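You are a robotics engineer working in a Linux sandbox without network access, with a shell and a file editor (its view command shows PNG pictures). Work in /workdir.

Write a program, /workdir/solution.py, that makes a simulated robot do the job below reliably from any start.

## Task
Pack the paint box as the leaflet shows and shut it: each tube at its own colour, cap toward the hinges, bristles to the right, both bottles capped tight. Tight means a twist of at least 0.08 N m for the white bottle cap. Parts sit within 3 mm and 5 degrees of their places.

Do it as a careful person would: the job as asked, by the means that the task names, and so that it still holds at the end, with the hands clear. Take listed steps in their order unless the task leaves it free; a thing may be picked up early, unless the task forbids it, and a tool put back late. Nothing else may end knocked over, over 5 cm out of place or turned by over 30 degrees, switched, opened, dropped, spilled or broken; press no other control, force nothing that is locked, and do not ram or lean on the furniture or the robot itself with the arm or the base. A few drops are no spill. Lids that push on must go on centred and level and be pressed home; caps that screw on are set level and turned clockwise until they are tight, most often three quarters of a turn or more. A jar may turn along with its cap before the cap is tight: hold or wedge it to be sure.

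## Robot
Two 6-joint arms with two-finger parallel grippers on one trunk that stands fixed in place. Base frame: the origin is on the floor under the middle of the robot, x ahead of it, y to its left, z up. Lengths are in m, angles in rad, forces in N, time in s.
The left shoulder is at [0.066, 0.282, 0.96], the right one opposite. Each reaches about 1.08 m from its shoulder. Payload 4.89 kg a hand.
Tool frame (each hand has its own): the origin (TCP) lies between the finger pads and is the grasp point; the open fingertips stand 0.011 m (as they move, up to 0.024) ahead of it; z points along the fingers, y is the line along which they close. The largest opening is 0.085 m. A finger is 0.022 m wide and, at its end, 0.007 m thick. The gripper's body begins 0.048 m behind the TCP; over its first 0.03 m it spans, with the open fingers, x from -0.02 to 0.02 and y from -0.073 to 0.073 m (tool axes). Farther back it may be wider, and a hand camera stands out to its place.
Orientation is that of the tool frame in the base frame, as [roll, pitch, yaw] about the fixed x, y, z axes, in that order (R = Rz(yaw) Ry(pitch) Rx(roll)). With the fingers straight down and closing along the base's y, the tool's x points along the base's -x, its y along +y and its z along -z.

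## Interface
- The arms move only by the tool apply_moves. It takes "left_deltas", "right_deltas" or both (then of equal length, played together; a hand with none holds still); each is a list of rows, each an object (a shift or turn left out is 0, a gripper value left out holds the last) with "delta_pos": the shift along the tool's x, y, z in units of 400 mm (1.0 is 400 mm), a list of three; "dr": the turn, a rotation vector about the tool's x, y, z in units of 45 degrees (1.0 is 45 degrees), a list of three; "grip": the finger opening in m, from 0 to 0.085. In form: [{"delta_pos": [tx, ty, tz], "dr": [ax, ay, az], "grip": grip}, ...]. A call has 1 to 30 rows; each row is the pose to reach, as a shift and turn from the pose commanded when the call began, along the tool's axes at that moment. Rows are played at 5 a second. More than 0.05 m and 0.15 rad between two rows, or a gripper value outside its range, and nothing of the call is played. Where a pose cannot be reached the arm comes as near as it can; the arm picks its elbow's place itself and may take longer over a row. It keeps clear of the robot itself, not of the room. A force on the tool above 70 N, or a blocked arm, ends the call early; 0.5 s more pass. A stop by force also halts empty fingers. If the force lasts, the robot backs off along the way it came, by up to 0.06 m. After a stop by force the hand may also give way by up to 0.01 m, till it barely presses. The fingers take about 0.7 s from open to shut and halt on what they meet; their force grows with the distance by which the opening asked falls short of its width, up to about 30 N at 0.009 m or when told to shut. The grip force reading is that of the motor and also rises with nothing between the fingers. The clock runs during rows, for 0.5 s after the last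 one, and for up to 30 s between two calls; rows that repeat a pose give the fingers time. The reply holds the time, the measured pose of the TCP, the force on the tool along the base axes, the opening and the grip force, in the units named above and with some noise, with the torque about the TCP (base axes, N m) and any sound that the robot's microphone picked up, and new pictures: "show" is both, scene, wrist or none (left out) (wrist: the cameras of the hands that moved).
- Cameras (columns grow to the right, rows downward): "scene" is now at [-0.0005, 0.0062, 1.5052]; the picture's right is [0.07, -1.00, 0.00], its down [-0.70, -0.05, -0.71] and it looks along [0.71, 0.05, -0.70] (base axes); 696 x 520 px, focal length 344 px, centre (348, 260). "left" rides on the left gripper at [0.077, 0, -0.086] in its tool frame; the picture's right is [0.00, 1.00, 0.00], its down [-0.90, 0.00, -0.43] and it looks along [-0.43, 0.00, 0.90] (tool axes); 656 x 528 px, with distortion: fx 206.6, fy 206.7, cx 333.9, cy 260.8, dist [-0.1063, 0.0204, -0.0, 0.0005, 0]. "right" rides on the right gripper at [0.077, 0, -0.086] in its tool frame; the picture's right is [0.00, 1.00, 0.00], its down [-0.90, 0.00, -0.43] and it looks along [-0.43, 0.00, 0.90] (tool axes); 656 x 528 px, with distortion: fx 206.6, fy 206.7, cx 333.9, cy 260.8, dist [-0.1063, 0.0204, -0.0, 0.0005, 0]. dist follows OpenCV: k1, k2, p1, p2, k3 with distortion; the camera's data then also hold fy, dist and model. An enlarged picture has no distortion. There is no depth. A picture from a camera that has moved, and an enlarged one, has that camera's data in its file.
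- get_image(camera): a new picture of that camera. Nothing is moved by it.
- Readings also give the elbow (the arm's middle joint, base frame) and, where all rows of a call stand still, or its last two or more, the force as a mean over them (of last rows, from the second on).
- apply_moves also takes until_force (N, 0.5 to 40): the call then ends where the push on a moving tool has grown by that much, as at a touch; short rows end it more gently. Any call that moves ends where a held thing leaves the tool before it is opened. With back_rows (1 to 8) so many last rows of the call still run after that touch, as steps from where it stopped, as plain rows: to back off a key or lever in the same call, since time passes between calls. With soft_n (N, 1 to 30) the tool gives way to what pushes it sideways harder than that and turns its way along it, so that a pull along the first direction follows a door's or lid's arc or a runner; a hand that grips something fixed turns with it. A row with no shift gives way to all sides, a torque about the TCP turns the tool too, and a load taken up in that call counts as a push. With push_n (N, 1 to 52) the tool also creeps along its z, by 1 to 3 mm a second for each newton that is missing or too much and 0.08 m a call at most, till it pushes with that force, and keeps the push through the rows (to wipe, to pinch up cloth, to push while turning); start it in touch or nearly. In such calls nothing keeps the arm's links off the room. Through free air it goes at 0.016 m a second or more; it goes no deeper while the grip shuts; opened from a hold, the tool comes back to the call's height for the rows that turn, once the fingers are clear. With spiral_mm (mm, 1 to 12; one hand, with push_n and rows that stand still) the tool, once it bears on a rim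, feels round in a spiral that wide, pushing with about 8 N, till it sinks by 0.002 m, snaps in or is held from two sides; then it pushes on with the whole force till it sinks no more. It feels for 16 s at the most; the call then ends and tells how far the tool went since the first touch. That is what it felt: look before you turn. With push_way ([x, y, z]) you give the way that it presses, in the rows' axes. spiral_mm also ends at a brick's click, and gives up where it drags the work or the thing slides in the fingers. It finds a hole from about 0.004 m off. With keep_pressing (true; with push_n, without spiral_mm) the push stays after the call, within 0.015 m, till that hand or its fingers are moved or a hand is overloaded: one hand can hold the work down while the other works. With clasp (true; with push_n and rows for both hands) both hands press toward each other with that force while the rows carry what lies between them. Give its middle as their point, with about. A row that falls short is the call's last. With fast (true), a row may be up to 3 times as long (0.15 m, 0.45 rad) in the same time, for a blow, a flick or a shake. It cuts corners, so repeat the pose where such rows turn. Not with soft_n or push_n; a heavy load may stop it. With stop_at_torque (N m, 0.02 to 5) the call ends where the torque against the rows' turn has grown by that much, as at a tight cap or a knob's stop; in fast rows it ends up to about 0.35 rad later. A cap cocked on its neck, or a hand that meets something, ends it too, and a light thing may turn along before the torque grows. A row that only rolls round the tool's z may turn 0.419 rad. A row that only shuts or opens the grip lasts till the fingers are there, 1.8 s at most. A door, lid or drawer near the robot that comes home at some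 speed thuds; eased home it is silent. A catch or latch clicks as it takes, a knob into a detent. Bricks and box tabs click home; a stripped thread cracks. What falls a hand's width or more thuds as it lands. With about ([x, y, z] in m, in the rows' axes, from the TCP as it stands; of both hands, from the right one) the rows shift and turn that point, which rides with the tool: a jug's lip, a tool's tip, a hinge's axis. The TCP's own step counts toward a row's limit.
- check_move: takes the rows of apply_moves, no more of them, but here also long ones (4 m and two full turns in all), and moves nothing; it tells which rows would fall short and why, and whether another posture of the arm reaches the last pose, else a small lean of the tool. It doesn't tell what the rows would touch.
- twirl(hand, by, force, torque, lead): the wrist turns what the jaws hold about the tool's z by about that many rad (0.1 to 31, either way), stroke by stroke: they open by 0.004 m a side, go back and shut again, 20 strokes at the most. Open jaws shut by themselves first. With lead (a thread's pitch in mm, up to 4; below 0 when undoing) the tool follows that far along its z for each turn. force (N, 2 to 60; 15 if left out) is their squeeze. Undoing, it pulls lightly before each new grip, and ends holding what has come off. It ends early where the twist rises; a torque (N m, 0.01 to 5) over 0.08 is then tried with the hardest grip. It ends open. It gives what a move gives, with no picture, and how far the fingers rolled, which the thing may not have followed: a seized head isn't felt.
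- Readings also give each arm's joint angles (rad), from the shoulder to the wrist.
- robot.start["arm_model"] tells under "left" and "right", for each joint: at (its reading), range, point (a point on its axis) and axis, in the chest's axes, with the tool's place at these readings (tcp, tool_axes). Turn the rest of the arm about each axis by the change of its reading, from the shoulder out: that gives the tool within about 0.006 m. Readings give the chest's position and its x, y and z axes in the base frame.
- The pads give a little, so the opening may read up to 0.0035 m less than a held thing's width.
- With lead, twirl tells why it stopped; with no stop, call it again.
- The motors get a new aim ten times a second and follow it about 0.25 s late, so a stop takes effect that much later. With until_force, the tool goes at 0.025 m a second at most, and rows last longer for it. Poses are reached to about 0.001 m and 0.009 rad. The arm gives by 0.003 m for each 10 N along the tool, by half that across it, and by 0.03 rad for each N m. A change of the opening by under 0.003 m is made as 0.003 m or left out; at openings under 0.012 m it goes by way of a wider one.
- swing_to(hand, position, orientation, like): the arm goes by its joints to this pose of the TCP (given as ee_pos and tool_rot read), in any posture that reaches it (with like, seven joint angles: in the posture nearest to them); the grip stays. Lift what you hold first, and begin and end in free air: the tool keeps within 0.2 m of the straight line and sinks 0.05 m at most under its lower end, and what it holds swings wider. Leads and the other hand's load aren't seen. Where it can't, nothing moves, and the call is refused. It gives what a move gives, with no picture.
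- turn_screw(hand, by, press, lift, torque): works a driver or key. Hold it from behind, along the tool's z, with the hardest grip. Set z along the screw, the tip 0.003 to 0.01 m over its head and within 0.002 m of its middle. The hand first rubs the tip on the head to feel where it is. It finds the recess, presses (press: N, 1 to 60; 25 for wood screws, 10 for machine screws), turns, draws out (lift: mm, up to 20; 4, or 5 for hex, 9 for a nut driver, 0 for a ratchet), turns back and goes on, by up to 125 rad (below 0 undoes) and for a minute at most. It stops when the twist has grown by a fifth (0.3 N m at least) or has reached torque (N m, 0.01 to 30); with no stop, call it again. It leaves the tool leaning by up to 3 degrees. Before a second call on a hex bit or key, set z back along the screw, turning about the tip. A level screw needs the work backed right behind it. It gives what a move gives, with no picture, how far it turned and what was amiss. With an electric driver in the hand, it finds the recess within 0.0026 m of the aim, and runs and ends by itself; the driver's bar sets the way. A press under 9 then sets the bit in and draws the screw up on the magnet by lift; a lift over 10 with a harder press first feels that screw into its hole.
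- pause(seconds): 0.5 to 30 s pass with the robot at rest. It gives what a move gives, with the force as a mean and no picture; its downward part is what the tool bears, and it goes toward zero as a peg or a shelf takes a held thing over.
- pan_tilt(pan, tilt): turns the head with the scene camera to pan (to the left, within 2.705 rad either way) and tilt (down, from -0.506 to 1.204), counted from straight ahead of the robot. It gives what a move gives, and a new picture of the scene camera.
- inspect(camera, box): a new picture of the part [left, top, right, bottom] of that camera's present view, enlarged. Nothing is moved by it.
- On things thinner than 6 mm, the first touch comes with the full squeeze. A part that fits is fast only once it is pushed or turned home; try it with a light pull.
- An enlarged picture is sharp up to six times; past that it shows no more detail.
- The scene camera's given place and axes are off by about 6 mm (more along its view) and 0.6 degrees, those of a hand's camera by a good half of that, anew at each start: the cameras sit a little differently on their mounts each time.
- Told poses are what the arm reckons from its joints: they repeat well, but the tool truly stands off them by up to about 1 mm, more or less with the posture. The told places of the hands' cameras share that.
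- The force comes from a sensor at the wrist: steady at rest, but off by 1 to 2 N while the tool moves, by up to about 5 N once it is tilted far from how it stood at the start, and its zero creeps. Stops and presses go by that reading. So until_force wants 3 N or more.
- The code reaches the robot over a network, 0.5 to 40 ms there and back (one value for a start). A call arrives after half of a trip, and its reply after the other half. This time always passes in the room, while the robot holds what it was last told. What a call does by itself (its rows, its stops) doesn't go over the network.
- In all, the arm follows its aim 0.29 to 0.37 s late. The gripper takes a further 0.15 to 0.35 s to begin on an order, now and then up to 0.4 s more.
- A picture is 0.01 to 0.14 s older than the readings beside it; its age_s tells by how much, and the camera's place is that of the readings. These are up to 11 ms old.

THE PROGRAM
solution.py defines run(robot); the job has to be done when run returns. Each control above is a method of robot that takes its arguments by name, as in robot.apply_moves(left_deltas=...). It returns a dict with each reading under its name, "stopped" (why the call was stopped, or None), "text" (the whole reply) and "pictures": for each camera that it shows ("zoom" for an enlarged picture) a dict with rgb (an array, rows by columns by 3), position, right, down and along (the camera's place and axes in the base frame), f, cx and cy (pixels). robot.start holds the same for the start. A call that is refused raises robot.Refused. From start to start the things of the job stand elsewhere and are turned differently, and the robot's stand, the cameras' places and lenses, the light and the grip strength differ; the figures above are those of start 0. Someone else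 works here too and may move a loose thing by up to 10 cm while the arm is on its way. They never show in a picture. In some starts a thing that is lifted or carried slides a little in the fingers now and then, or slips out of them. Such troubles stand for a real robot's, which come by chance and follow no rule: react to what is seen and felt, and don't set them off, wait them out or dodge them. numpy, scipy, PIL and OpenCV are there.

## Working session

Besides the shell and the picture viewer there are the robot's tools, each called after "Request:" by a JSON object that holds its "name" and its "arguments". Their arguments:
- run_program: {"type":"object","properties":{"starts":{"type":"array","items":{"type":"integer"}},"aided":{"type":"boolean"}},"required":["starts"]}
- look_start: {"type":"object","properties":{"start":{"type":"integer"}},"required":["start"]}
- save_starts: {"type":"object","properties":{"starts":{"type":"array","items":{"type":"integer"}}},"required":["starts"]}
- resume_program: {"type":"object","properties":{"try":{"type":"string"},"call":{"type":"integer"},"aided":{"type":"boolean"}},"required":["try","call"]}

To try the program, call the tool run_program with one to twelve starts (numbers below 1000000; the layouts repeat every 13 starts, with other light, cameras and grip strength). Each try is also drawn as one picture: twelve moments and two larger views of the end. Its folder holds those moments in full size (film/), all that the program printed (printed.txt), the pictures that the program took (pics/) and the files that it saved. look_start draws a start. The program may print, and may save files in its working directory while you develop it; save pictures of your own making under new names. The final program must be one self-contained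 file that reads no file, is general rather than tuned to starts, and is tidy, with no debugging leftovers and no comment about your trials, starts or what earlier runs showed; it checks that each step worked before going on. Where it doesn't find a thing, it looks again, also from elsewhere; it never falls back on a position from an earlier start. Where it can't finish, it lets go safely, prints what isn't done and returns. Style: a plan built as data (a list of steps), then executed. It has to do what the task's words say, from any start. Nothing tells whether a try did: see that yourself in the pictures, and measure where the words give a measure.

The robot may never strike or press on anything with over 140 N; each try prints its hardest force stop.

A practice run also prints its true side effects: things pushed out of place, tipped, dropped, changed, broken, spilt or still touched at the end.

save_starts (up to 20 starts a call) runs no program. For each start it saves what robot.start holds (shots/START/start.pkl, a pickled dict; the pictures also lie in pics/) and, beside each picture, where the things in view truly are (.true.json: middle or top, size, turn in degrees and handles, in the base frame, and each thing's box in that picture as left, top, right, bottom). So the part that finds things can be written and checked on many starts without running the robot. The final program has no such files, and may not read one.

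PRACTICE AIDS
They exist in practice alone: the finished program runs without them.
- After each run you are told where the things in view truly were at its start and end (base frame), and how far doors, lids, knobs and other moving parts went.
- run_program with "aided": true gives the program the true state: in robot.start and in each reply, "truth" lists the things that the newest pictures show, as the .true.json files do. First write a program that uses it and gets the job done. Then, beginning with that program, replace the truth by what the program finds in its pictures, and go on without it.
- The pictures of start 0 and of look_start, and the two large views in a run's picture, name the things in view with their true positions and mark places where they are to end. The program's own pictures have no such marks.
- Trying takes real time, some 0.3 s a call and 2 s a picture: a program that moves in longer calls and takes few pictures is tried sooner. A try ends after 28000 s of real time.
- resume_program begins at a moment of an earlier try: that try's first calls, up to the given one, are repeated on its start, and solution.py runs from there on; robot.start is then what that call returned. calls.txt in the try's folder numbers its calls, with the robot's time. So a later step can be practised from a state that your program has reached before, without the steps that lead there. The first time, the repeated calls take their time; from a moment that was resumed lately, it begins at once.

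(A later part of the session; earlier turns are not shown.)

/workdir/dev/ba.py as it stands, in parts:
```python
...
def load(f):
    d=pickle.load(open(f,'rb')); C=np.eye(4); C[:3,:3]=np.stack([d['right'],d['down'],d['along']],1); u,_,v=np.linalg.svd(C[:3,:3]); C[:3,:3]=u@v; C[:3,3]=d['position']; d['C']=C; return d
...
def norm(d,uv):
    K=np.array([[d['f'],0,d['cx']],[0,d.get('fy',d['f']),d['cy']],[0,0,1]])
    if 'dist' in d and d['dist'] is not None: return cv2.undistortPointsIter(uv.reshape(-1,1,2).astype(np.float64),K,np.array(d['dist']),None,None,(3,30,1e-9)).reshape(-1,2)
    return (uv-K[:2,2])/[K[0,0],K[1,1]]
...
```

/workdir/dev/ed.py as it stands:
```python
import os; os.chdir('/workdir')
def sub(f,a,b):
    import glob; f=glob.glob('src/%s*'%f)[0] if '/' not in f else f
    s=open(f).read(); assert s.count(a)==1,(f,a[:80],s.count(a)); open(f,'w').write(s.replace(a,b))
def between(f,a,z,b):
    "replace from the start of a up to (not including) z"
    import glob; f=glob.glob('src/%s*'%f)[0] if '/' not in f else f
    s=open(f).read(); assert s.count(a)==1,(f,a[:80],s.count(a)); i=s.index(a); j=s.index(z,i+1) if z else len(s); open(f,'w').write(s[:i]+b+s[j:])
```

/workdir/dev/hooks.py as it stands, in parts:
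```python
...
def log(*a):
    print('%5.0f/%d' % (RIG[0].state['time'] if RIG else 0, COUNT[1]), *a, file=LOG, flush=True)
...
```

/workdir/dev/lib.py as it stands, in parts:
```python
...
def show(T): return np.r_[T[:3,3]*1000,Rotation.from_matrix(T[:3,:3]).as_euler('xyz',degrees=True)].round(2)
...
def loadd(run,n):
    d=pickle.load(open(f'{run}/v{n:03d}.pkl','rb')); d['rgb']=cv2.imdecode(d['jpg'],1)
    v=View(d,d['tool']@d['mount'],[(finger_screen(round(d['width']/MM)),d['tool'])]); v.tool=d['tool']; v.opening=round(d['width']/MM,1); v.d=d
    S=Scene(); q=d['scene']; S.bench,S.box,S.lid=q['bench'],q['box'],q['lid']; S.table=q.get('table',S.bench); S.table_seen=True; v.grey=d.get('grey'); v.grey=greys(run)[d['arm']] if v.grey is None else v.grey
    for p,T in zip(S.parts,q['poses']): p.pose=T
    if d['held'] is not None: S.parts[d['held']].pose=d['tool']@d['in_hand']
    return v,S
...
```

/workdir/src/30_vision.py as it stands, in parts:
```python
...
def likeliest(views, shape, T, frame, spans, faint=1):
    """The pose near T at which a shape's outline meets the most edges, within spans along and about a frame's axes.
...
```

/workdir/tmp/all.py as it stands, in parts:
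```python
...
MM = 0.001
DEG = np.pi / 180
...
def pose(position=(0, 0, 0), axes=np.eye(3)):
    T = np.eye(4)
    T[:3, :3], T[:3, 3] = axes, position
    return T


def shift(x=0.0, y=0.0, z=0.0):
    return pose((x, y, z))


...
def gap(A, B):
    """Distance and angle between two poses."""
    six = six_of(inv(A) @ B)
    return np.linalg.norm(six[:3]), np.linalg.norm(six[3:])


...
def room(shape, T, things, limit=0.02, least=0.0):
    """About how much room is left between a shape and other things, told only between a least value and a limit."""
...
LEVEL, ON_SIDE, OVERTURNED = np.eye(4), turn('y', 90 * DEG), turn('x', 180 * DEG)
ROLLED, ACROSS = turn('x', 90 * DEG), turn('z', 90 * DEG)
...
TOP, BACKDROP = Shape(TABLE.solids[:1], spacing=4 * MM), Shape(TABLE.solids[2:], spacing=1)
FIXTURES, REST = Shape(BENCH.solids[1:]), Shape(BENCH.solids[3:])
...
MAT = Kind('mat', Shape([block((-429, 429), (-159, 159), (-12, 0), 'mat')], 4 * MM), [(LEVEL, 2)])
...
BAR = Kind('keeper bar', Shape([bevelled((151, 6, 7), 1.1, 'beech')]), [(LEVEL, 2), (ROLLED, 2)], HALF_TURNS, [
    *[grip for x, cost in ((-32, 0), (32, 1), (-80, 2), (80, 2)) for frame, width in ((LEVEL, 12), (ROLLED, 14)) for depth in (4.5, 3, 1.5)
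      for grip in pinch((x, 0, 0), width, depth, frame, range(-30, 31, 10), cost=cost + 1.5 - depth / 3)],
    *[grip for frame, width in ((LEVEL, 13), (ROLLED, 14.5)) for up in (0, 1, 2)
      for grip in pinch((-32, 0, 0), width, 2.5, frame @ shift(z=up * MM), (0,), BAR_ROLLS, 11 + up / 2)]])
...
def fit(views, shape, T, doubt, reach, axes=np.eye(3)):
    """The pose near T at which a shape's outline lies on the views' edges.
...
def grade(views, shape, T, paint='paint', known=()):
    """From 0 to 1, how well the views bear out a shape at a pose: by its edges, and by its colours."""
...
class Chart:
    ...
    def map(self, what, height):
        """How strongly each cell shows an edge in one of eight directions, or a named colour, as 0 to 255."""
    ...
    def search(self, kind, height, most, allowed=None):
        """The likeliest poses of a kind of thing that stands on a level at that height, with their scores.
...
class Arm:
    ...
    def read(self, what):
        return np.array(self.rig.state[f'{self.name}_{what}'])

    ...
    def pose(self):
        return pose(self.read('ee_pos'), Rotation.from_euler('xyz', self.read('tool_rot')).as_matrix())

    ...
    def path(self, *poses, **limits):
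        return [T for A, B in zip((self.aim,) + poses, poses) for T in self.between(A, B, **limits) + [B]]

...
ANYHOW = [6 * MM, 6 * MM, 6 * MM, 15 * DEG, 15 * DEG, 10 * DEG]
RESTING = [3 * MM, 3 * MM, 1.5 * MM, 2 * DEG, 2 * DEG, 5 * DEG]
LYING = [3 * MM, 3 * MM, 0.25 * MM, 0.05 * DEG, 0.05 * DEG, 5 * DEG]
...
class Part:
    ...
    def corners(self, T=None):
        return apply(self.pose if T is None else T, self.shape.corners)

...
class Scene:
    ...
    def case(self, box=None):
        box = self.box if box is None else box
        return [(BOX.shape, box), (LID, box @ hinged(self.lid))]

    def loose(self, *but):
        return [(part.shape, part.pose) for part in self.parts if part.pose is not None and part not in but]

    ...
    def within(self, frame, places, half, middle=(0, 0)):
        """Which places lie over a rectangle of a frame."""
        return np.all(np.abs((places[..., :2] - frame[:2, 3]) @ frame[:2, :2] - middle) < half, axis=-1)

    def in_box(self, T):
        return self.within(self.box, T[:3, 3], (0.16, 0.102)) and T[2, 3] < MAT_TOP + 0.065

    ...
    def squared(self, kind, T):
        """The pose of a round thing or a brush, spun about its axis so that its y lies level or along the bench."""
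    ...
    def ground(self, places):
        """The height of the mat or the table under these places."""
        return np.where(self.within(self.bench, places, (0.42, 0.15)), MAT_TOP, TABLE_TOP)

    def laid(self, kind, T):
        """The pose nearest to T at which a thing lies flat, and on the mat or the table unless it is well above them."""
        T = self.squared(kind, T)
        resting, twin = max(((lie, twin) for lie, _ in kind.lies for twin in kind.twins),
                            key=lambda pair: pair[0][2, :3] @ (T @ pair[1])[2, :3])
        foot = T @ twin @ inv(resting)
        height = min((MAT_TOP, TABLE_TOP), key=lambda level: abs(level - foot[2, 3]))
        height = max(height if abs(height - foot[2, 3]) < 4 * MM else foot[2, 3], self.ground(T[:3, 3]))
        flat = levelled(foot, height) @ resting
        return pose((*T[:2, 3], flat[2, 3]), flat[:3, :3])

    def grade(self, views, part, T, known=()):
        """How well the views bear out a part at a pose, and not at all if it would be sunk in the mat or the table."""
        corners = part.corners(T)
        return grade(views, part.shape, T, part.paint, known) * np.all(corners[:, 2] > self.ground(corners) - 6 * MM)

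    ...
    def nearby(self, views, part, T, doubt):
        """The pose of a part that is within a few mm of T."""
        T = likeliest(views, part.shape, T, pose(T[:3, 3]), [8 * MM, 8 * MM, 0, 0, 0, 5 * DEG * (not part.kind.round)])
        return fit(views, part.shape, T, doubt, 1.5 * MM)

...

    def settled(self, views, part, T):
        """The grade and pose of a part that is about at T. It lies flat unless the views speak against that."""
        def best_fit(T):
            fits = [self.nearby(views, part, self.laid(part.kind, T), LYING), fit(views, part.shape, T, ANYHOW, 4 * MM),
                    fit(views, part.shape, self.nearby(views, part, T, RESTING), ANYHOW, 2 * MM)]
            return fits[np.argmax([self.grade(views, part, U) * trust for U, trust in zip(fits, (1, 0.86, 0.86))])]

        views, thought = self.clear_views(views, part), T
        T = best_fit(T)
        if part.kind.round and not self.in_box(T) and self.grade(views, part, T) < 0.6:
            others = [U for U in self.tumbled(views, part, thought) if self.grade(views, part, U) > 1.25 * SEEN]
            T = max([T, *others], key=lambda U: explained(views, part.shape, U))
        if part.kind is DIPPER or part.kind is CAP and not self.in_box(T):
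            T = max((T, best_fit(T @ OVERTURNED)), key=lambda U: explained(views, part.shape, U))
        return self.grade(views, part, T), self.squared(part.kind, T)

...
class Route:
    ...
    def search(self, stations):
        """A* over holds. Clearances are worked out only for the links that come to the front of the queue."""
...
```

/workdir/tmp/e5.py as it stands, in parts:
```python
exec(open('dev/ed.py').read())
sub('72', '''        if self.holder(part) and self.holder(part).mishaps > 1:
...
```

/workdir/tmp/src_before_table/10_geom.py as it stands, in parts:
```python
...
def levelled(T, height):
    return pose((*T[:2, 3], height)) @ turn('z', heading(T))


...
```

View /workdir/tmp/a.png

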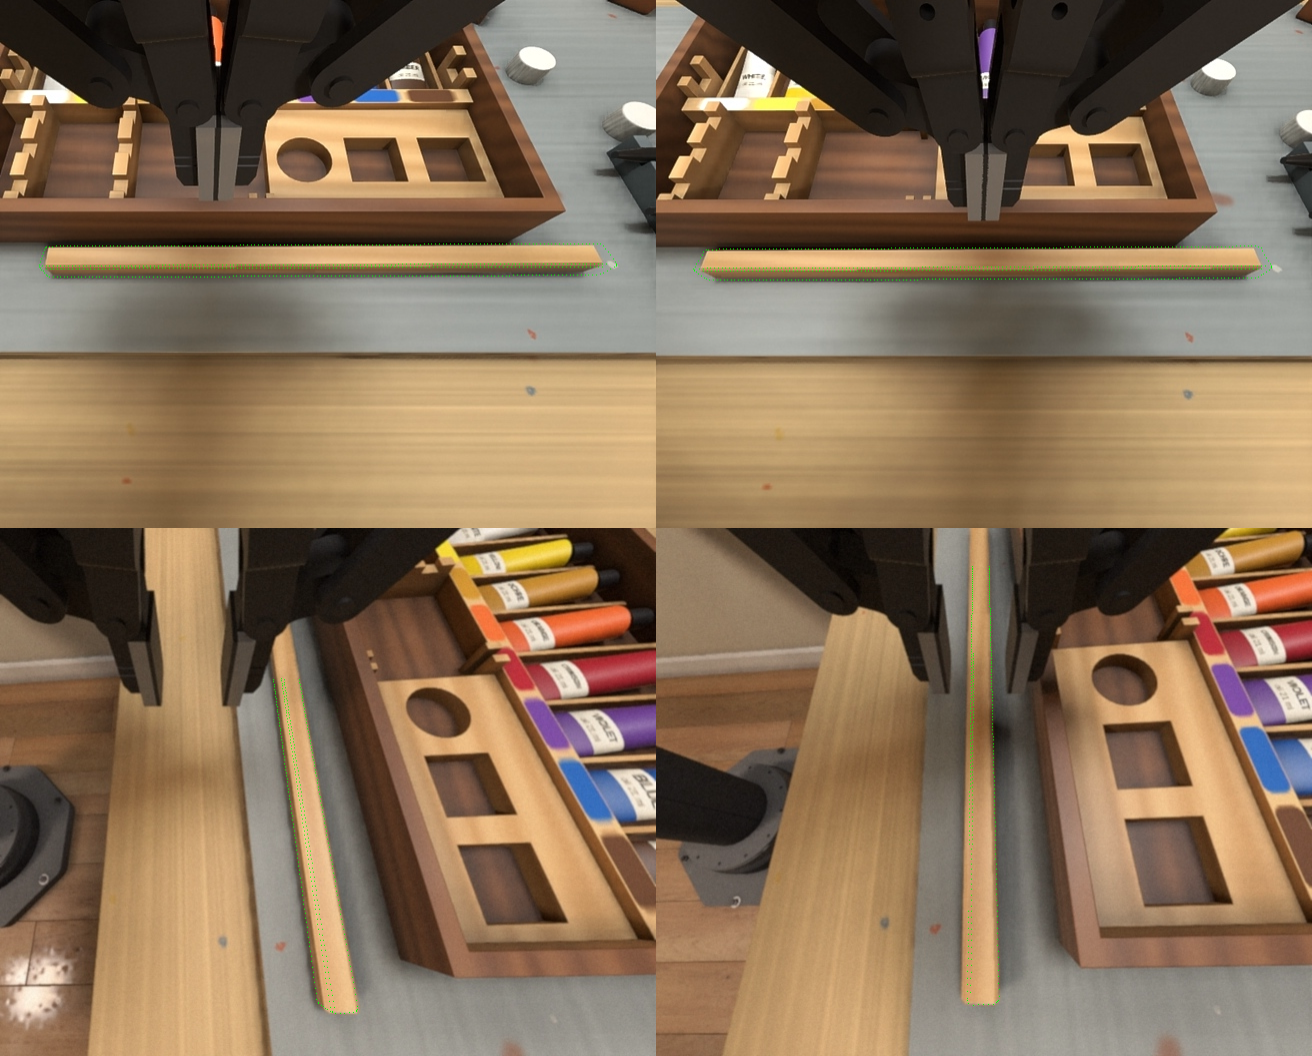

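```bash
cd /workdir && cat > dev/t86.py <<'EOF'
# re-run `settled` on saved sight pairs: t86.py pattern runs-glob
exec(open('dev/lib.py').read())
import re
from multiprocessing import Pool
pat=sys.argv[1]; jobs=[]
for run in sorted(sum((glob.glob('runs/'+g) for g in sys.argv[2:]),[])):
    if not os.path.exists(run+'/log.txt'): continue
    for l in open(run+'/log.txt'):
        m=re.search(r'settled v(\d+) (.*?) \[',l)
        if m and re.search(pat,m.group(2)): jobs.append((run,int(m.group(1)),m.group(2)))
def one(job):
    run,n,name=job
    try: v,S=loadd(run,n); u,S0=loadd(run,n-1)
    except Exception as e: return None
    cands=[p for p in S.parts if p.name==name and p.pose is not None]
    if not cands or S.box is None: return None
    p=min(cands,key=lambda p: np.linalg.norm((p.pose-v.tool)[:3,3]))
    views=[u,v] if u.d['arm']==v.d['arm'] and gap(u.tool,v.tool)[0]<.11 else [v]
    c=[np.array(a['centre']) for a in v.d['truth'] if a['name'].split()[-1]==name.split()[-1]]
    if not c or v.d['held'] is not None or p.pose[2,3]>.85: return None
    t0=time.time(); mark,T=S.settled(views,p,p.pose); e=min(((T[:3,3]-q)*1000 for q in c),key=np.linalg.norm)
    return run[5:],n,name,round(mark*100),e.round(1),show(T)[3:5].round(),round(time.time()-t0,1)
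if __name__=='__main__':
    with Pool(2) as P: R=[r for r in P.map(one,jobs,4) if r]
    pickle.dump(R,open(os.environ.get('OUT','tmp/t86.pkl'),'wb'))
    ok=[r for r in R if r[3]>36]; print(len(R),len(ok),'err pct',np.percentile([np.linalg.norm(r[4]) for r in ok],[50,90,97,100]).round(1),'time',np.mean([r[6] for r in R]).round(2))
    for r in R:
        if r[3]>36 and np.linalg.norm(r[4])>2.6 or 20<r[3]<=36: print(*r)
EOF
time OUT=tmp/old_bar.pkl python3 dev/t86.py bar '03[6-9]*' '042*' | cut -c1-150
```

```text
113 105 err pct [ 1.4  6.2 12.3 26.3] time 1.11
036_start47 21 keeper bar 58 [-2.9  0.5  2.8] [105.   0.] 0.8
036_start47 23 keeper bar 58 [-2.6  0.4  2.9] [93. -0.] 1.1
036_start47 25 keeper bar 58 [-3.1  0.8  3.3] [106.   0.] 1.0
036_start47 27 keeper bar 53 [-2.4  0.7  3.4] [90.  0.] 0.9
036_start47 29 keeper bar 43 [-1.9 -0.7  3.2] [103.  -0.] 0.9
036_start47 31 keeper bar 57 [-2.8  0.2  2.3] [106.   0.] 0.8
036_start50 12 keeper bar 29 [-11.9  51.8   0.1] [-0.  0.] 0.9
036_start50 16 keeper bar 45 [ 12.6 -23.1  -1. ] [90.  0.] 0.5
036_start51 94 keeper bar 65 [-0.2  1.3 -4.6] [84. -0.] 1.0
036_start51 103 keeper bar 66 [-0.1  1.4 -3.9] [83. -0.] 0.9
037_start50 119 keeper bar 36 [11.3 -0.3  0.3] [-0. -0.] 1.0
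037_start50 124 keeper bar 55 [-1.4 -2.7 -3. ] [109.  -1.] 1.1
037_start50 128 keeper bar 53 [-3.1 -4.7  4.2] [109.   1.] 1.2
037_start50 130 keeper bar 49 [-2.7  0.2  3.8] [104.   0.] 1.2
037_start61 70 keeper bar 41 [-4.1  1.3 -2.3] [17. -2.] 1.1
037_start76 93 keeper bar 38 [10.4 -3.7  0.6] [-166.    0.] 1.2
037_start76 95 keeper bar 29 [ 2.4 -3.6  0.1] [0. 0.] 1.2
037_start76 100 keeper bar 59 [-3.  -7.  -2.7] [0. 0.] 1.2
037_start76 102 keeper bar 54 [-0.1  0.3 -4.7] [ 2. -0.] 1.2
037_start76 104 keeper bar 67 [-1.9 -2.6 -2.6] [-2. -0.] 1.1
037_start76 125 keeper bar 55 [-6.5  4.2 -3. ] [ 1. -0.] 1.2
037_start76 127 keeper bar 75 [ 0.5 -2.9 -2.4] [-1.  0.] 1.3
037_start76 129 keeper bar 77 [ 0.5 -3.  -3.2] [ 2. -0.] 1.1
038_start60 90 keeper bar 37 [10.8  3.8  0.2] [-0. -0.] 1.0
038_start60 92 keeper bar 37 [11.1  5.5  0.2] [-0. -0.] 1.1
039_start53 73 keeper bar 29 [-38.  -40.    0.2] [-1.  0.] 1.1
039_start53 78 keeper bar 55 [-1.5  0.4  4. ] [104.   0.] 1.2
039_start53 80 keeper bar 32 [-1.4 -4.4  4.2] [90. -0.] 1.1
039_start53 82 keeper bar 44 [0.2 2.9 0.2] [89.  1.] 1.2
039_start53 84 keeper bar 51 [-0.5  2.9 -1.2] [90.  0.] 1.1
039_start70 64 keeper bar 65 [-0.7 -1.  -2.9] [1. 0.] 1.0
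042_start71 29 keeper bar 63 [-3.2 -4.1  4.9] [104.  -0.] 1.4
042_start71 31 keeper bar 63 [-5.3 -5.8  8.1] [106.   0.] 1.5
042_start71 33 keeper bar 48 [-7.   2.1 11. ] [106.   0.] 1.2
042_start71 35 keeper bar 51 [-9.7  3.8 14.1] [104.  -0.] 1.2
042_start71 37 keeper bar 36 [-9.1 -2.7 14.4] [102.   0.] 1.4
042_start71 42 keeper bar 54 [-1.6 -1.8 -1.2] [90. -0.] 1.3
042_start71 44 keeper bar 57 [-2.8 -2.   2.7] [98. -0.] 1.2
042_start71 46 keeper bar 55 [-2.5 -1.5  2.4] [94.  0.] 1.1
042_start71 53 keeper bar 58 [0.6 0.5 3.1] [-13.  -0.] 1.2
042_start71 55 keeper bar 62 [0.6 0.7 3.2] [-3. -0.] 1.2
042_start71 59 keeper bar 59 [0.6 1.1 3.9] [-8.  0.] 1.1
042_start71 61 keeper bar 59 [0.2 0.9 3.9] [ 3. -0.] 1.1
042_start71 63 keeper bar 58 [0.6 1.1 4.2] [-9.  0.] 1.1
042_start71 65 keeper bar 62 [0.3 0.9 3.2] [1. 0.] 1.2
042_start71 67 keeper bar 59 [0.7 0.7 2.7] [-11.  -0.] 1.1
042_start71 69 keeper bar 63 [0.3 0.8 3.3] [-1. -0.] 1.2
042_start71 71 keeper bar 57 [0.4 1.  4.2] [-12.  -0.] 1.1
042_start71 73 keeper bar 62 [0.5 0.9 3.2] [-3. -0.] 1.2
042_start71 75 keeper bar 57 [0.5 0.9 3.6] [-15.  -0.] 1.2
real	1m5.604s
user	2m6.489s
sys	0m1.100s
```

```bash
cd /workdir && (time OUT=tmp/old_rest.pkl python3 dev/t86.py 'tube|cap|dipper|bottle|brush|divider' '03[89]*' '042*' | cut -c1-150) 2>&1 | tail -40; cat > tmp/e.py <<'EOF'
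exec(open('dev/ed.py').read())
sub('55', '''    def laid(self, kind, T):
        """The pose nearest to T at which a thing lies flat, and on the mat or the table unless it is well above them."""''',
'''    def laid(self, kind, T, well_above=4 * MM):
        """The pose nearest to T at which a thing lies flat, and on the mat or the table unless it is well above them."""''')
sub('55', '''if abs(height - foot[2, 3]) < 4 * MM else''', '''if abs(height - foot[2, 3]) < well_above else''')
between('55', '    def settled(', '        views, thought = self.clear_views', '''    def propped(self, part, T):
        """Whether a part has something else to rest on or lean against than the level ground."""
        others = self.case() + self.loose(part) + [(FIXTURES, self.bench), (BACKDROP, self.table)]
        on_mat = self.within(self.bench, part.corners(T), (0.426, 0.156))
        return room(part.shape, T, others + [(MAT.shape, self.bench)] * (not on_mat.all()), 4 * MM, 3 * MM) < 3 * MM

    def settled(self, views, part, T):
        """The grade and pose of a part that is about at T. It lies flat unless the views speak against that."""
        def trust(U):
            flat, down = (max(np.divide(gap(U, self.laid(part.kind, U, well_above)), (1.2 * MM, 1 * DEG))) < 1 for well_above in (0, 1))
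            return 1 if down else 0.6 if not self.propped(part, U) else 1 if flat else 0.86

        def best_fit(T):
            flats = [self.laid(part.kind, T)]
            if part.kind is BAR and not self.in_box(T):
                flats += [shift(*T[:3, :3] @ (0, 0, 0)) @ self.laid(BAR, T @ roll, 1) for roll in (LEVEL, ROLLED)]
            fits = [self.nearby(views, part, flat, LYING) for flat in flats]
            fits += [fit(views, part.shape, T, ANYHOW, 4 * MM), fit(views, part.shape, self.nearby(views, part, T, RESTING), ANYHOW, 2 * MM)]
            return max(fits, key=lambda U: self.grade(views, part, U) * trust(self.squared(part.kind, U)))

''')
EOF
python3 tmp/e.py; grep -n "^ROLLED\|ROLLED =\|^LEVEL" src/*.py; time OUT=tmp/new_bar.pkl python3 dev/t86.py bar '03[6-9]*' '042*' | cut -c1-150
```

```text
271 264 err pct [  1.    1.9  40.3 377.6] time 1.0
038_start59 134 brush 64 [40.4  1.1 -1. ] [ 0. -0.] 0.7
038_start60 182 brush 62 [80.4 -0.5 -1. ] [ 0. -0.] 1.3
038_start61 133 brush 56 [40.2 -0.9  0.5] [ 0. -0.] 1.4
038_start63 155 brush 53 [  -5.3 -376.2  -14.2] [ 0. -0.] 0.7
038_start64 150 brush 64 [39.3  0.6 -1.3] [-0. -1.] 0.9
038_start64 157 brush 59 [-1.2  0.5 -2.3] [ 0. -0.] 0.6
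038_start67 132 brush 56 [40.3 -0.7  1. ] [ 0. -1.] 0.7
038_start68 155 brush 60 [ -10.7 -377.2  -13.9] [ 0. -0.] 0.9
039_start53 155 brush 49 [  -6.5 -377.   -15.4] [ 0. -0.] 1.0
039_start65 124 brush 67 [40.3 -1.7 -0.6] [ 0. -0.] 0.8
039_start66 68 umber tube 59 [-1.2  2.6 -1. ] [ 8. 10.] 0.6
039_start66 173 brush 61 [39.9 -0.6  0.8] [ 0. -1.] 0.5
039_start69 134 brush 59 [40.9  0.3 -0.7] [ 0. -0.] 0.8
039_start70 147 brush 56 [39.4  0.2 -1.6] [ 0. -0.] 0.5
039_start75 147 brush 57 [80.  -6.  -1.9] [ 0. -0.] 1.0
039_start79 72 umber tube 28 [-9.1 -8.1  0.6] [ 8. -0.] 0.6

real	2m22.789s
user	4m32.014s
sys	0m8.940s
src/25_shapes.py:133:LEVEL, ON_SIDE, OVERTURNED = np.eye(4), turn('y', 90 * DEG), turn('x', 180 * DEG)
src/25_shapes.py:134:ROLLED, ACROSS = turn('x', 90 * DEG), turn('z', 90 * DEG)
113 107 err pct [ 0.8  2.9 10.4 18.7] time 1.98
036_start47 97 keeper bar 47 [-2.6 -0.  -1.2] [90.  0.] 1.9
036_start50 12 keeper bar 29 [-11.9  51.8   0.1] [-0.  0.] 2.5
036_start50 16 keeper bar 60 [ -0.9 -18.7  -0.1] [-0.  0.] 1.3
037_start50 119 keeper bar 36 [11.3 -0.3  0.3] [-0. -0.] 2.1
037_start61 70 keeper bar 41 [-4.1  1.3 -2.3] [17. -2.] 2.1
037_start76 93 keeper bar 37 [10.  -4.3 -0.7] [90.  0.] 1.6
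037_start76 95 keeper bar 35 [ 2. -3. -1.] [90.  0.] 1.5
037_start76 100 keeper bar 59 [-3.  -7.  -2.7] [0. 0.] 1.6
037_start76 104 keeper bar 53 [-3.4 -3.3 -1. ] [90.  0.] 1.5
037_start76 125 keeper bar 52 [ 2.  -1.7 -1.1] [90.  0.] 1.7
037_start76 127 keeper bar 57 [ 0.5 -3.3 -0.5] [0. 0.] 1.7
037_start76 129 keeper bar 55 [ 1.2 -2.8 -0.6] [-0.  0.] 1.7
038_start60 90 keeper bar 37 [10.8  3.8  0.2] [-0. -0.] 1.5
038_start60 92 keeper bar 37 [11.1  5.5  0.2] [-0. -0.] 1.6
039_start53 73 keeper bar 29 [-38.  -40.    0.2] [-1.  0.] 1.9
042_start71 37 keeper bar 52 [-3.7 -1.3  0.6] [ 0. -0.] 2.6
real	1m55.195s
user	3m44.196s
sys	0m1.098s
```

```bash
cd /workdir && grep -n "^def likeliest" -A32 src/30_vision.py | cut -d- -f2- | cut -c1-170; cat > tmp/e.py <<'EOF'
exec(open('dev/ed.py').read())
sub('55', '''                flats += [shift(*T[:3, :3] @ (0, 0, 0)) @ self.laid(BAR, T @ roll, 1) for roll in (LEVEL, ROLLED)]
''', '''                flats = [self.laid(BAR, T @ roll, 1) for roll in (LEVEL, ROLLED)]
                flats = [likeliest(views, part.shape, U, levelled(U, U[2, 3]), [0, 16 * MM, 0, 0, 0, 5 * DEG]) for U in flats]
''')
EOF
python3 tmp/e.py; grep -n "^def levelled" -A6 src/10_geom.py;  grep -n "^def heading" -A4 src/10_geom.py; time OUT=tmp/new_bar.pkl python3 dev/t86.py bar '03[6-9]*' '042*' | cut -c1-150
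```

```text
129:def likeliest(views, shape, T, frame, spans, faint=1):
    """The pose near T at which a shape's outline meets the most edges, within spans along and about a frame's axes.

    An edge counts half where its squared contrast is `faint`.
    """
    lever = np.linalg.norm(apply(inv(frame) @ T, shape.corners), axis=1).max()
    steps = np.repeat([0.6 * MM, 0.8 * MM / lever], 3)
    counts = np.minimum(np.array(spans) // steps, 16 if np.count_nonzero(spans) > 2 else 90).astype(int)
    grid = np.array(list(itertools.product(*[np.linspace(-1, 1, 2 * count + 1) * (count > 0) for count in counts])))
    turns, shifts = Rotation.from_rotvec(grid[:, 3:] * spans[3:]).as_matrix(), grid[:, None, :3] * spans[:3]
    score = np.zeros(len(grid))
    for view in views:
        index, _, normals, worth = outline(view, shape, T)
        if len(index):
            worth, few = evened(shape, index, worth), slice(None, None, 1 + len(index) // 160)
            points = apply(inv(frame) @ T, shape.points[index[few]])
            across = normals[few] * max(1.0, 0.4 * MM * view.f / gap(view.camera, T)[0])
            for rows in np.array_split(np.arange(len(grid)), 1 + len(grid) // 500):
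                pixels = view.project(points @ turns[rows].transpose(0, 2, 1) + shifts[rows], inv(frame) @ view.camera)
                rise = sample(view.tones, pixels + across) - sample(view.tones, pixels - across)
                rise = np.einsum('ijk,ijk->ij', rise, rise)
                score[rows] += rise / (rise + faint) @ worth[few]
    best = np.argmax(score * (1 - 0.06 * np.sum(grid ** 2, axis=1)) - 1e-9 * np.abs(grid).sum(1))
    return frame @ nudge(grid[best] * spans) @ inv(frame) @ T


def sight_planes(view, shape, T, reach):
    """A shape's edge points, the planes through the camera and the edges seen near them, and their weights."""
    index, pixels, normals, worth, strength = match(view, shape, T, reach)
    planes = unit(np.c_[normals, -np.sum(normals * (pixels - view.centre), axis=1) / view.f])
    return shape.points[index], planes, worth * strength


70:def levelled(T, height):
71-    return pose((*T[:2, 3], height)) @ turn('z', heading(T))
72-
73-
74-class Solid:
75-    """A convex body of one colour, given by its corners in mm."""
76-
66:def heading(T):
67-    return np.arctan2(T[1, 0], T[0, 0])
68-
69-
70-def levelled(T, height):
113 109 err pct [ 0.8  2.3  4.7 18.8] time 1.65
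036_start47 97 keeper bar 47 [-2.6 -0.  -1.2] [90.  0.] 1.5
036_start50 12 keeper bar 29 [-11.9  51.8   0.1] [-0.  0.] 1.8
036_start50 16 keeper bar 60 [ -0.9 -18.8  -0.1] [-0.  0.] 1.0
037_start61 70 keeper bar 41 [-4.1  1.3 -2.3] [17. -2.] 1.6
037_start76 93 keeper bar 52 [-1.2 -3.7 -0.3] [-0. -0.] 1.7
037_start76 95 keeper bar 40 [-2.7 -3.  -1.2] [90. -0.] 1.7
037_start76 100 keeper bar 59 [-3.  -7.  -2.7] [0. 0.] 1.7
037_start76 104 keeper bar 53 [-3.4 -3.3 -1. ] [90.  0.] 1.6
037_start76 125 keeper bar 52 [ 2.  -1.7 -1.1] [90.  0.] 1.8
037_start76 127 keeper bar 57 [ 0.5 -3.3 -0.5] [0. 0.] 1.8
037_start76 129 keeper bar 55 [ 1.7 -2.  -1.1] [90.  0.] 1.8
039_start53 73 keeper bar 29 [-38.  -40.    0.2] [-1.  0.] 1.6
real	1m36.029s
user	3m7.860s
sys	0m0.992s
```

```bash
cd /workdir && OUT=tmp/new_rest.pkl python3 dev/t86.py 'tube|cap|dipper|bottle|brush|divider' '03[89]*' '042*' | head -1; python3 - <<'EOF'
import pickle,numpy as np
for k in ('rest',):
    a,b=(pickle.load(open(f'/workdir/tmp/{w}_{k}.pkl','rb')) for w in ('old','new'))
    for x,y in zip(a,b):
        if np.linalg.norm(x[4]-y[4])>.5 or np.abs((x[5]-y[5]+180)%360-180).max()>2 or abs(x[3]-y[3])>4: print(*x[:6],'->',*y[3:6])
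EOF
```

```text
271 264 err pct [  0.9   1.8  40.3 377.8] time 1.07
038_start59 127 brush 58 [ 0.3  1.1 -0.7] [ 0. -0.] -> 63 [-0.1  0.7  0.1] [ 0. -1.]
038_start59 134 brush 64 [40.4  1.1 -1. ] [ 0. -0.] -> 68 [40.2  0.6 -0.2] [ 0. -0.]
038_start59 141 brush 65 [ 0.1  1.  -0.4] [ 0. -0.] -> 67 [0.3 0.7 0.1] [ 0. -0.]
038_start60 175 brush 52 [ 1.2  1.4 -1.8] [0. 0.] -> 59 [0.1 0.5 0.6] [ 0. -0.]
038_start61 8 white tube 79 [ 0.4  0.3 -1.8] [ 8. -0.] -> 56 [-0.3 -0.2 -0. ] [ 8. -0.]
038_start61 17 yellow tube 90 [-0.1  0.3 -1.7] [ 8. -0.] -> 71 [-0.4  0.  -0.3] [ 8. -0.]
038_start61 24 ochre tube 88 [ 0.7  0.2 -1.8] [8. 0.] -> 66 [ 0.3  0.6 -0.3] [8. 0.]
038_start61 38 crimson tube 86 [-0.1  0.2 -1.8] [ 8. -1.] -> 59 [-0.6  0.1 -0.1] [8. 0.]
038_start61 45 violet tube 84 [ 0.6  0.2 -1.5] [ 8. -0.] -> 71 [ 0.2  0.  -0.5] [ 8. -0.]
038_start61 52 blue tube 79 [ 0.1  0.2 -0.6] [ 8. -0.] -> 86 [ 0.5  0.2 -1.4] [ 8. -0.]
038_start61 59 umber tube 84 [ 1.   0.1 -2. ] [8. 0.] -> 50 [ 0.1 -0.1 -0.3] [8. 0.]
038_start61 73 divider 65 [ 0.1 -0.1 -0.2] [-0. -0.] -> 66 [ 0.2 -0.2 -0.7] [ 0. -0.]
038_start61 126 brush 63 [0.7 0.1 0.1] [ 0. -0.] -> 67 [ 0.6 -0.1  0.9] [ 0. -1.]
038_start61 133 brush 56 [40.2 -0.9  0.5] [ 0. -0.] -> 60 [40.4 -1.1  1.1] [ 0. -1.]
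038_start61 140 brush 59 [0.1 0.1 0.1] [ 0. -0.] -> 62 [ 0.6 -0.3  1. ] [ 0. -1.]
038_start63 98 dipper 62 [-0.3  1.1  0. ] [-0.  0.] -> 63 [ 0.1  0.8 -1.1] [-1.  0.]
038_start63 155 brush 53 [  -5.3 -376.2  -14.2] [ 0. -0.] -> 60 [  -5.3 -376.6  -13.3] [ 0. -1.]
038_start64 65 violet tube 74 [0.3 0.2 0.1] [ 8. -0.] -> 77 [ 0.6  0.3 -0.4] [ 8. -0.]
038_start64 72 blue tube 85 [ 1.1  0.4 -1.2] [9. 0.] -> 73 [ 0.6  0.3 -0.2] [ 8. -0.]
038_start64 100 dipper 67 [-1.5  0.2 -0.2] [0. 0.] -> 68 [-1.  -0.  -1.4] [-0.  0.]
038_start64 157 brush 59 [-1.2  0.5 -2.3] [ 0. -0.] -> 67 [-1.   0.6 -1.7] [ 0. -1.]
038_start67 99 bottle 68 [-0.1 -0.1 -0.7] [11. 90.] -> 70 [-0.  -0.2 -0.8] [ 8. 90.]
038_start68 8 white tube 83 [-0.3 -1.  -1.5] [ 8. -1.] -> 68 [-0.9 -1.4 -0.2] [ 8. -0.]
038_start68 22 ochre tube 79 [ 0.2 -1.1 -1.5] [8. 0.] -> 66 [-0.3 -1.   0. ] [ 8. -0.]
038_start68 36 crimson tube 89 [ 0.7  0.2 -2.2] [8. 0.] -> 58 [ 0.1 -0.  -0. ] [8. 0.]
038_start68 43 violet tube 86 [ 0.4 -1.1 -1.4] [ 8. -1.] -> 73 [ 0.  -1.2 -0.4] [ 8. -0.]
038_start68 50 blue tube 85 [ 0.1 -1.  -1.8] [ 8. -0.] -> 65 [-0.5 -1.3 -0.4] [ 8. -0.]
038_start68 57 umber tube 83 [ 0.3 -0.2 -1.4] [ 8. -0.] -> 68 [-0.1 -0.5 -0.3] [ 8. -0.]
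038_start68 71 divider 63 [-0.5  0.9 -0.2] [-0.  0.] -> 68 [-0.3  0.9 -1.2] [ 0. -0.]
038_start68 82 divider 61 [-0.4 -0.   0. ] [-0.  0.] -> 64 [-0.7  0.5 -0.8] [0. 1.]
038_start68 89 dipper 67 [ 0.2  0.7 -0.2] [-180.   90.] -> 74 [ 0.2  0.8 -0.2] [-0. 90.]
039_start53 155 brush 49 [  -6.5 -377.   -15.4] [ 0. -0.] -> 56 [  -6.5 -377.3  -14.3] [ 0. -1.]
039_start65 71 divider 66 [-0.8  0.6 -0.1] [-0.  0.] -> 69 [-0.7  0.7 -0.8] [0. 0.]
039_start65 78 dipper 55 [-0.1  0.6 -0.5] [-0.  1.] -> 57 [-0.   0.4 -0. ] [-0.  0.]
039_start65 80 dipper 63 [-0.5  0.  -0.2] [ 0. -0.] -> 63 [-0.2  0.1 -0.8] [-0. -0.]
039_start65 94 bottle 69 [ 0.3  0.7 -0.3] [-0. -0.] -> 70 [ 0.4  0.8 -0.8] [-0. -0.]
039_start65 131 brush 62 [ 0.3  1.  -0.6] [ 0. -0.] -> 64 [ 0.2  0.8 -0.1] [ 0. -1.]
039_start65 138 brush 66 [ 0.1 -0.7 -0.1] [0. 0.] -> 71 [ 0.1 -0.3  0.4] [0. 1.]
039_start66 17 white tube 79 [-0.5 -0.4 -0.3] [ 8. -0.] -> 80 [-0.4 -0.6 -0.8] [ 8. -1.]
039_start66 19 white tube 79 [-0.4 -1.1 -0.6] [ 8. -0.] -> 81 [-0.4 -1.3 -1.1] [ 8. -1.]
039_start66 35 orange tube 89 [ 0.6 -1.  -1.4] [8. 0.] -> 74 [ 0.2 -1.  -0.3] [8. 0.]
039_start66 68 umber tube 59 [-1.2  2.6 -1. ] [ 8. 10.] -> 47 [-1.9  2.9  0.6] [8. 0.]
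039_start66 106 dipper 64 [-0.2 -1.2  0. ] [180.   0.] -> 67 [-0.3 -1.  -1. ] [177.   2.]
039_start66 180 brush 53 [-0.6  0.7 -0.3] [ 0. -0.] -> 60 [0.  0.4 0.9] [ 0. -1.]
039_start69 29 orange tube 86 [ 0.7 -0.3  0.1] [8. 0.] -> 88 [ 0.8 -0.3 -0.5] [8. 1.]
039_start69 134 brush 59 [40.9  0.3 -0.7] [ 0. -0.] -> 66 [40.4 -0.1  0.3] [ 0. -1.]
039_start70 86 dipper 61 [-1.  -0.6 -0.1] [ 0. -0.] -> 62 [-0.5 -0.4 -1.2] [-0. -0.]
039_start70 106 bottle 80 [-0.6 -0.5 -0.7] [ 0. -0.] -> 81 [-0.3 -0.3 -1.1] [ 0. -0.]
039_start70 147 brush 56 [39.4  0.2 -1.6] [ 0. -0.] -> 61 [39.3  0.4 -2. ] [ 0. -1.]
039_start70 154 brush 57 [-0.5  0.4 -1.2] [ 0. -0.] -> 63 [-0.3  0.2 -1. ] [ 0. -1.]
039_start71 8 white tube 78 [ 0.1 -1.   0.2] [ 8. -0.] -> 81 [ 0.2 -1.1 -0.3] [ 8. -1.]
039_start75 17 white tube 80 [0.8 0.9 0.8] [8. 0.] -> 82 [0.9 0.7 0.2] [8. 0.]
039_start75 21 white tube 80 [0.9 0.  0.5] [8. 0.] -> 81 [ 0.9 -0.2 -0.1] [ 8. -0.]
039_start75 85 divider 63 [-1.  -0.  -0.2] [-0. -0.] -> 64 [-0.9 -0.2 -0.8] [ 0. -1.]
039_start75 99 bottle 65 [-0.   0.  -0.3] [-87.  90.] -> 66 [ 0.1  0.1 -0.7] [-136.   89.]
039_start75 154 brush 58 [-0.6  0.8 -2.1] [ 0. -0.] -> 65 [-0.2  0.2 -1.2] [ 0. -1.]
```

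```bash
cd /workdir && cat > tmp/e.py <<'EOF'
exec(open('dev/ed.py').read())
between('55', '    def propped(', '        views, thought = self.clear_views', '''    def afloat(self, part, T):
        """Whether a part is raised or tilted with nothing to rest on or lean against."""
        down = self.laid(part.kind, T, 1)
        if T[2, 3] < down[2, 3] + 2 * MM and gap(self.squared(part.kind, T), down)[1] < 4 * DEG:
            return False
        others = self.case() + self.loose(part) + [(FIXTURES, self.bench), (BACKDROP, self.table)]
        on_mat = self.within(self.bench, part.corners(T), (0.426, 0.156)).all()
        return room(part.shape, T, others + [(MAT.shape, self.bench)] * (not on_mat), 4 * MM, 3 * MM) > 3 * MM

    def settled(self, views, part, T):
        """The grade and pose of a part that is about at T. It lies flat unless the views speak against that."""
        def best_fit(T):
            flats = [self.laid(part.kind, T)]
            if part.kind is BAR and not self.in_box(T):
                flats = [self.laid(BAR, T @ roll, 1) for roll in (LEVEL, ROLLED)]
                flats = [likeliest(views, part.shape, U, levelled(U, U[2, 3]), [0, 16 * MM, 0, 0, 0, 5 * DEG]) for U in flats]
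            fits = [(self.nearby(views, part, U, LYING), 1) for U in flats] + [
                (fit(views, part.shape, T, ANYHOW, 4 * MM), 0.86),
                (fit(views, part.shape, self.nearby(views, part, T, RESTING), ANYHOW, 2 * MM), 0.86)]
            return fits[np.argmax([self.grade(views, part, U) * trust * 0.7 ** self.afloat(part, U) for U, trust in fits])][0]

''')
EOF
python3 tmp/e.py; grep -n "^def gap" -A5 src/10_geom.py; OUT=tmp/new_bar.pkl python3 dev/t86.py bar '03[6-9]*' '042*' | cut -c1-150;  OUT=tmp/new_rest.pkl python3 dev/t86.py 'tube|cap|dipper|bottle|brush|divider' '03[89]*' '042*' | head -1; cat > dev/cmp86.py <<'EOF'
import pickle,numpy as np,sys
for k in sys.argv[1:]:
    a,b=(pickle.load(open(f'/workdir/tmp/{w}_{k}.pkl','rb')) for w in ('old','new'))
    for x,y in zip(a,b):
        if np.linalg.norm(x[4]-y[4])>.5 or np.abs((x[5]-y[5]+180)%360-180).max()>2 or abs(x[3]-y[3])>4: print(*x[:6],'->',*y[3:6])
EOF
python3 dev/cmp86.py rest
```

```text
60:def gap(A, B):
61-    """Distance and angle between two poses."""
62-    six = six_of(inv(A) @ B)
63-    return np.linalg.norm(six[:3]), np.linalg.norm(six[3:])
64-
65-
113 109 err pct [ 0.8  2.8  4.6 18.8] time 1.61
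036_start47 97 keeper bar 47 [-2.6 -0.  -1.2] [90.  0.] 1.4
036_start50 12 keeper bar 29 [-11.9  51.8   0.1] [-0.  0.] 1.7
036_start50 16 keeper bar 60 [ -0.9 -18.8  -0.1] [-0.  0.] 1.0
037_start61 70 keeper bar 41 [-4.1  1.3 -2.3] [17. -2.] 1.6
037_start76 93 keeper bar 52 [-1.2 -3.7 -0.3] [-0. -0.] 1.6
037_start76 95 keeper bar 40 [-2.7 -3.  -1.2] [90. -0.] 1.6
037_start76 100 keeper bar 59 [-3.  -7.  -2.7] [0. 0.] 1.6
037_start76 102 keeper bar 54 [-0.1  0.3 -4.7] [ 2. -0.] 1.6
037_start76 104 keeper bar 67 [-1.9 -2.6 -2.6] [-2. -0.] 1.5
037_start76 125 keeper bar 52 [ 2.  -1.7 -1.1] [90.  0.] 1.6
037_start76 127 keeper bar 75 [ 0.5 -2.9 -2.4] [-1.  0.] 1.7
037_start76 129 keeper bar 77 [ 0.5 -3.  -3.2] [ 2. -0.] 1.7
039_start53 73 keeper bar 29 [-49.5 -32.3  -1. ] [90. -0.] 1.7
039_start70 64 keeper bar 65 [-0.7 -1.  -2.9] [1. 0.] 1.4
271 264 err pct [  1.    1.9  40.3 377.6] time 0.93
039_start66 68 umber tube 59 [-1.2  2.6 -1. ] [ 8. 10.] -> 47 [-1.9  2.9  0.6] [8. 0.]
```

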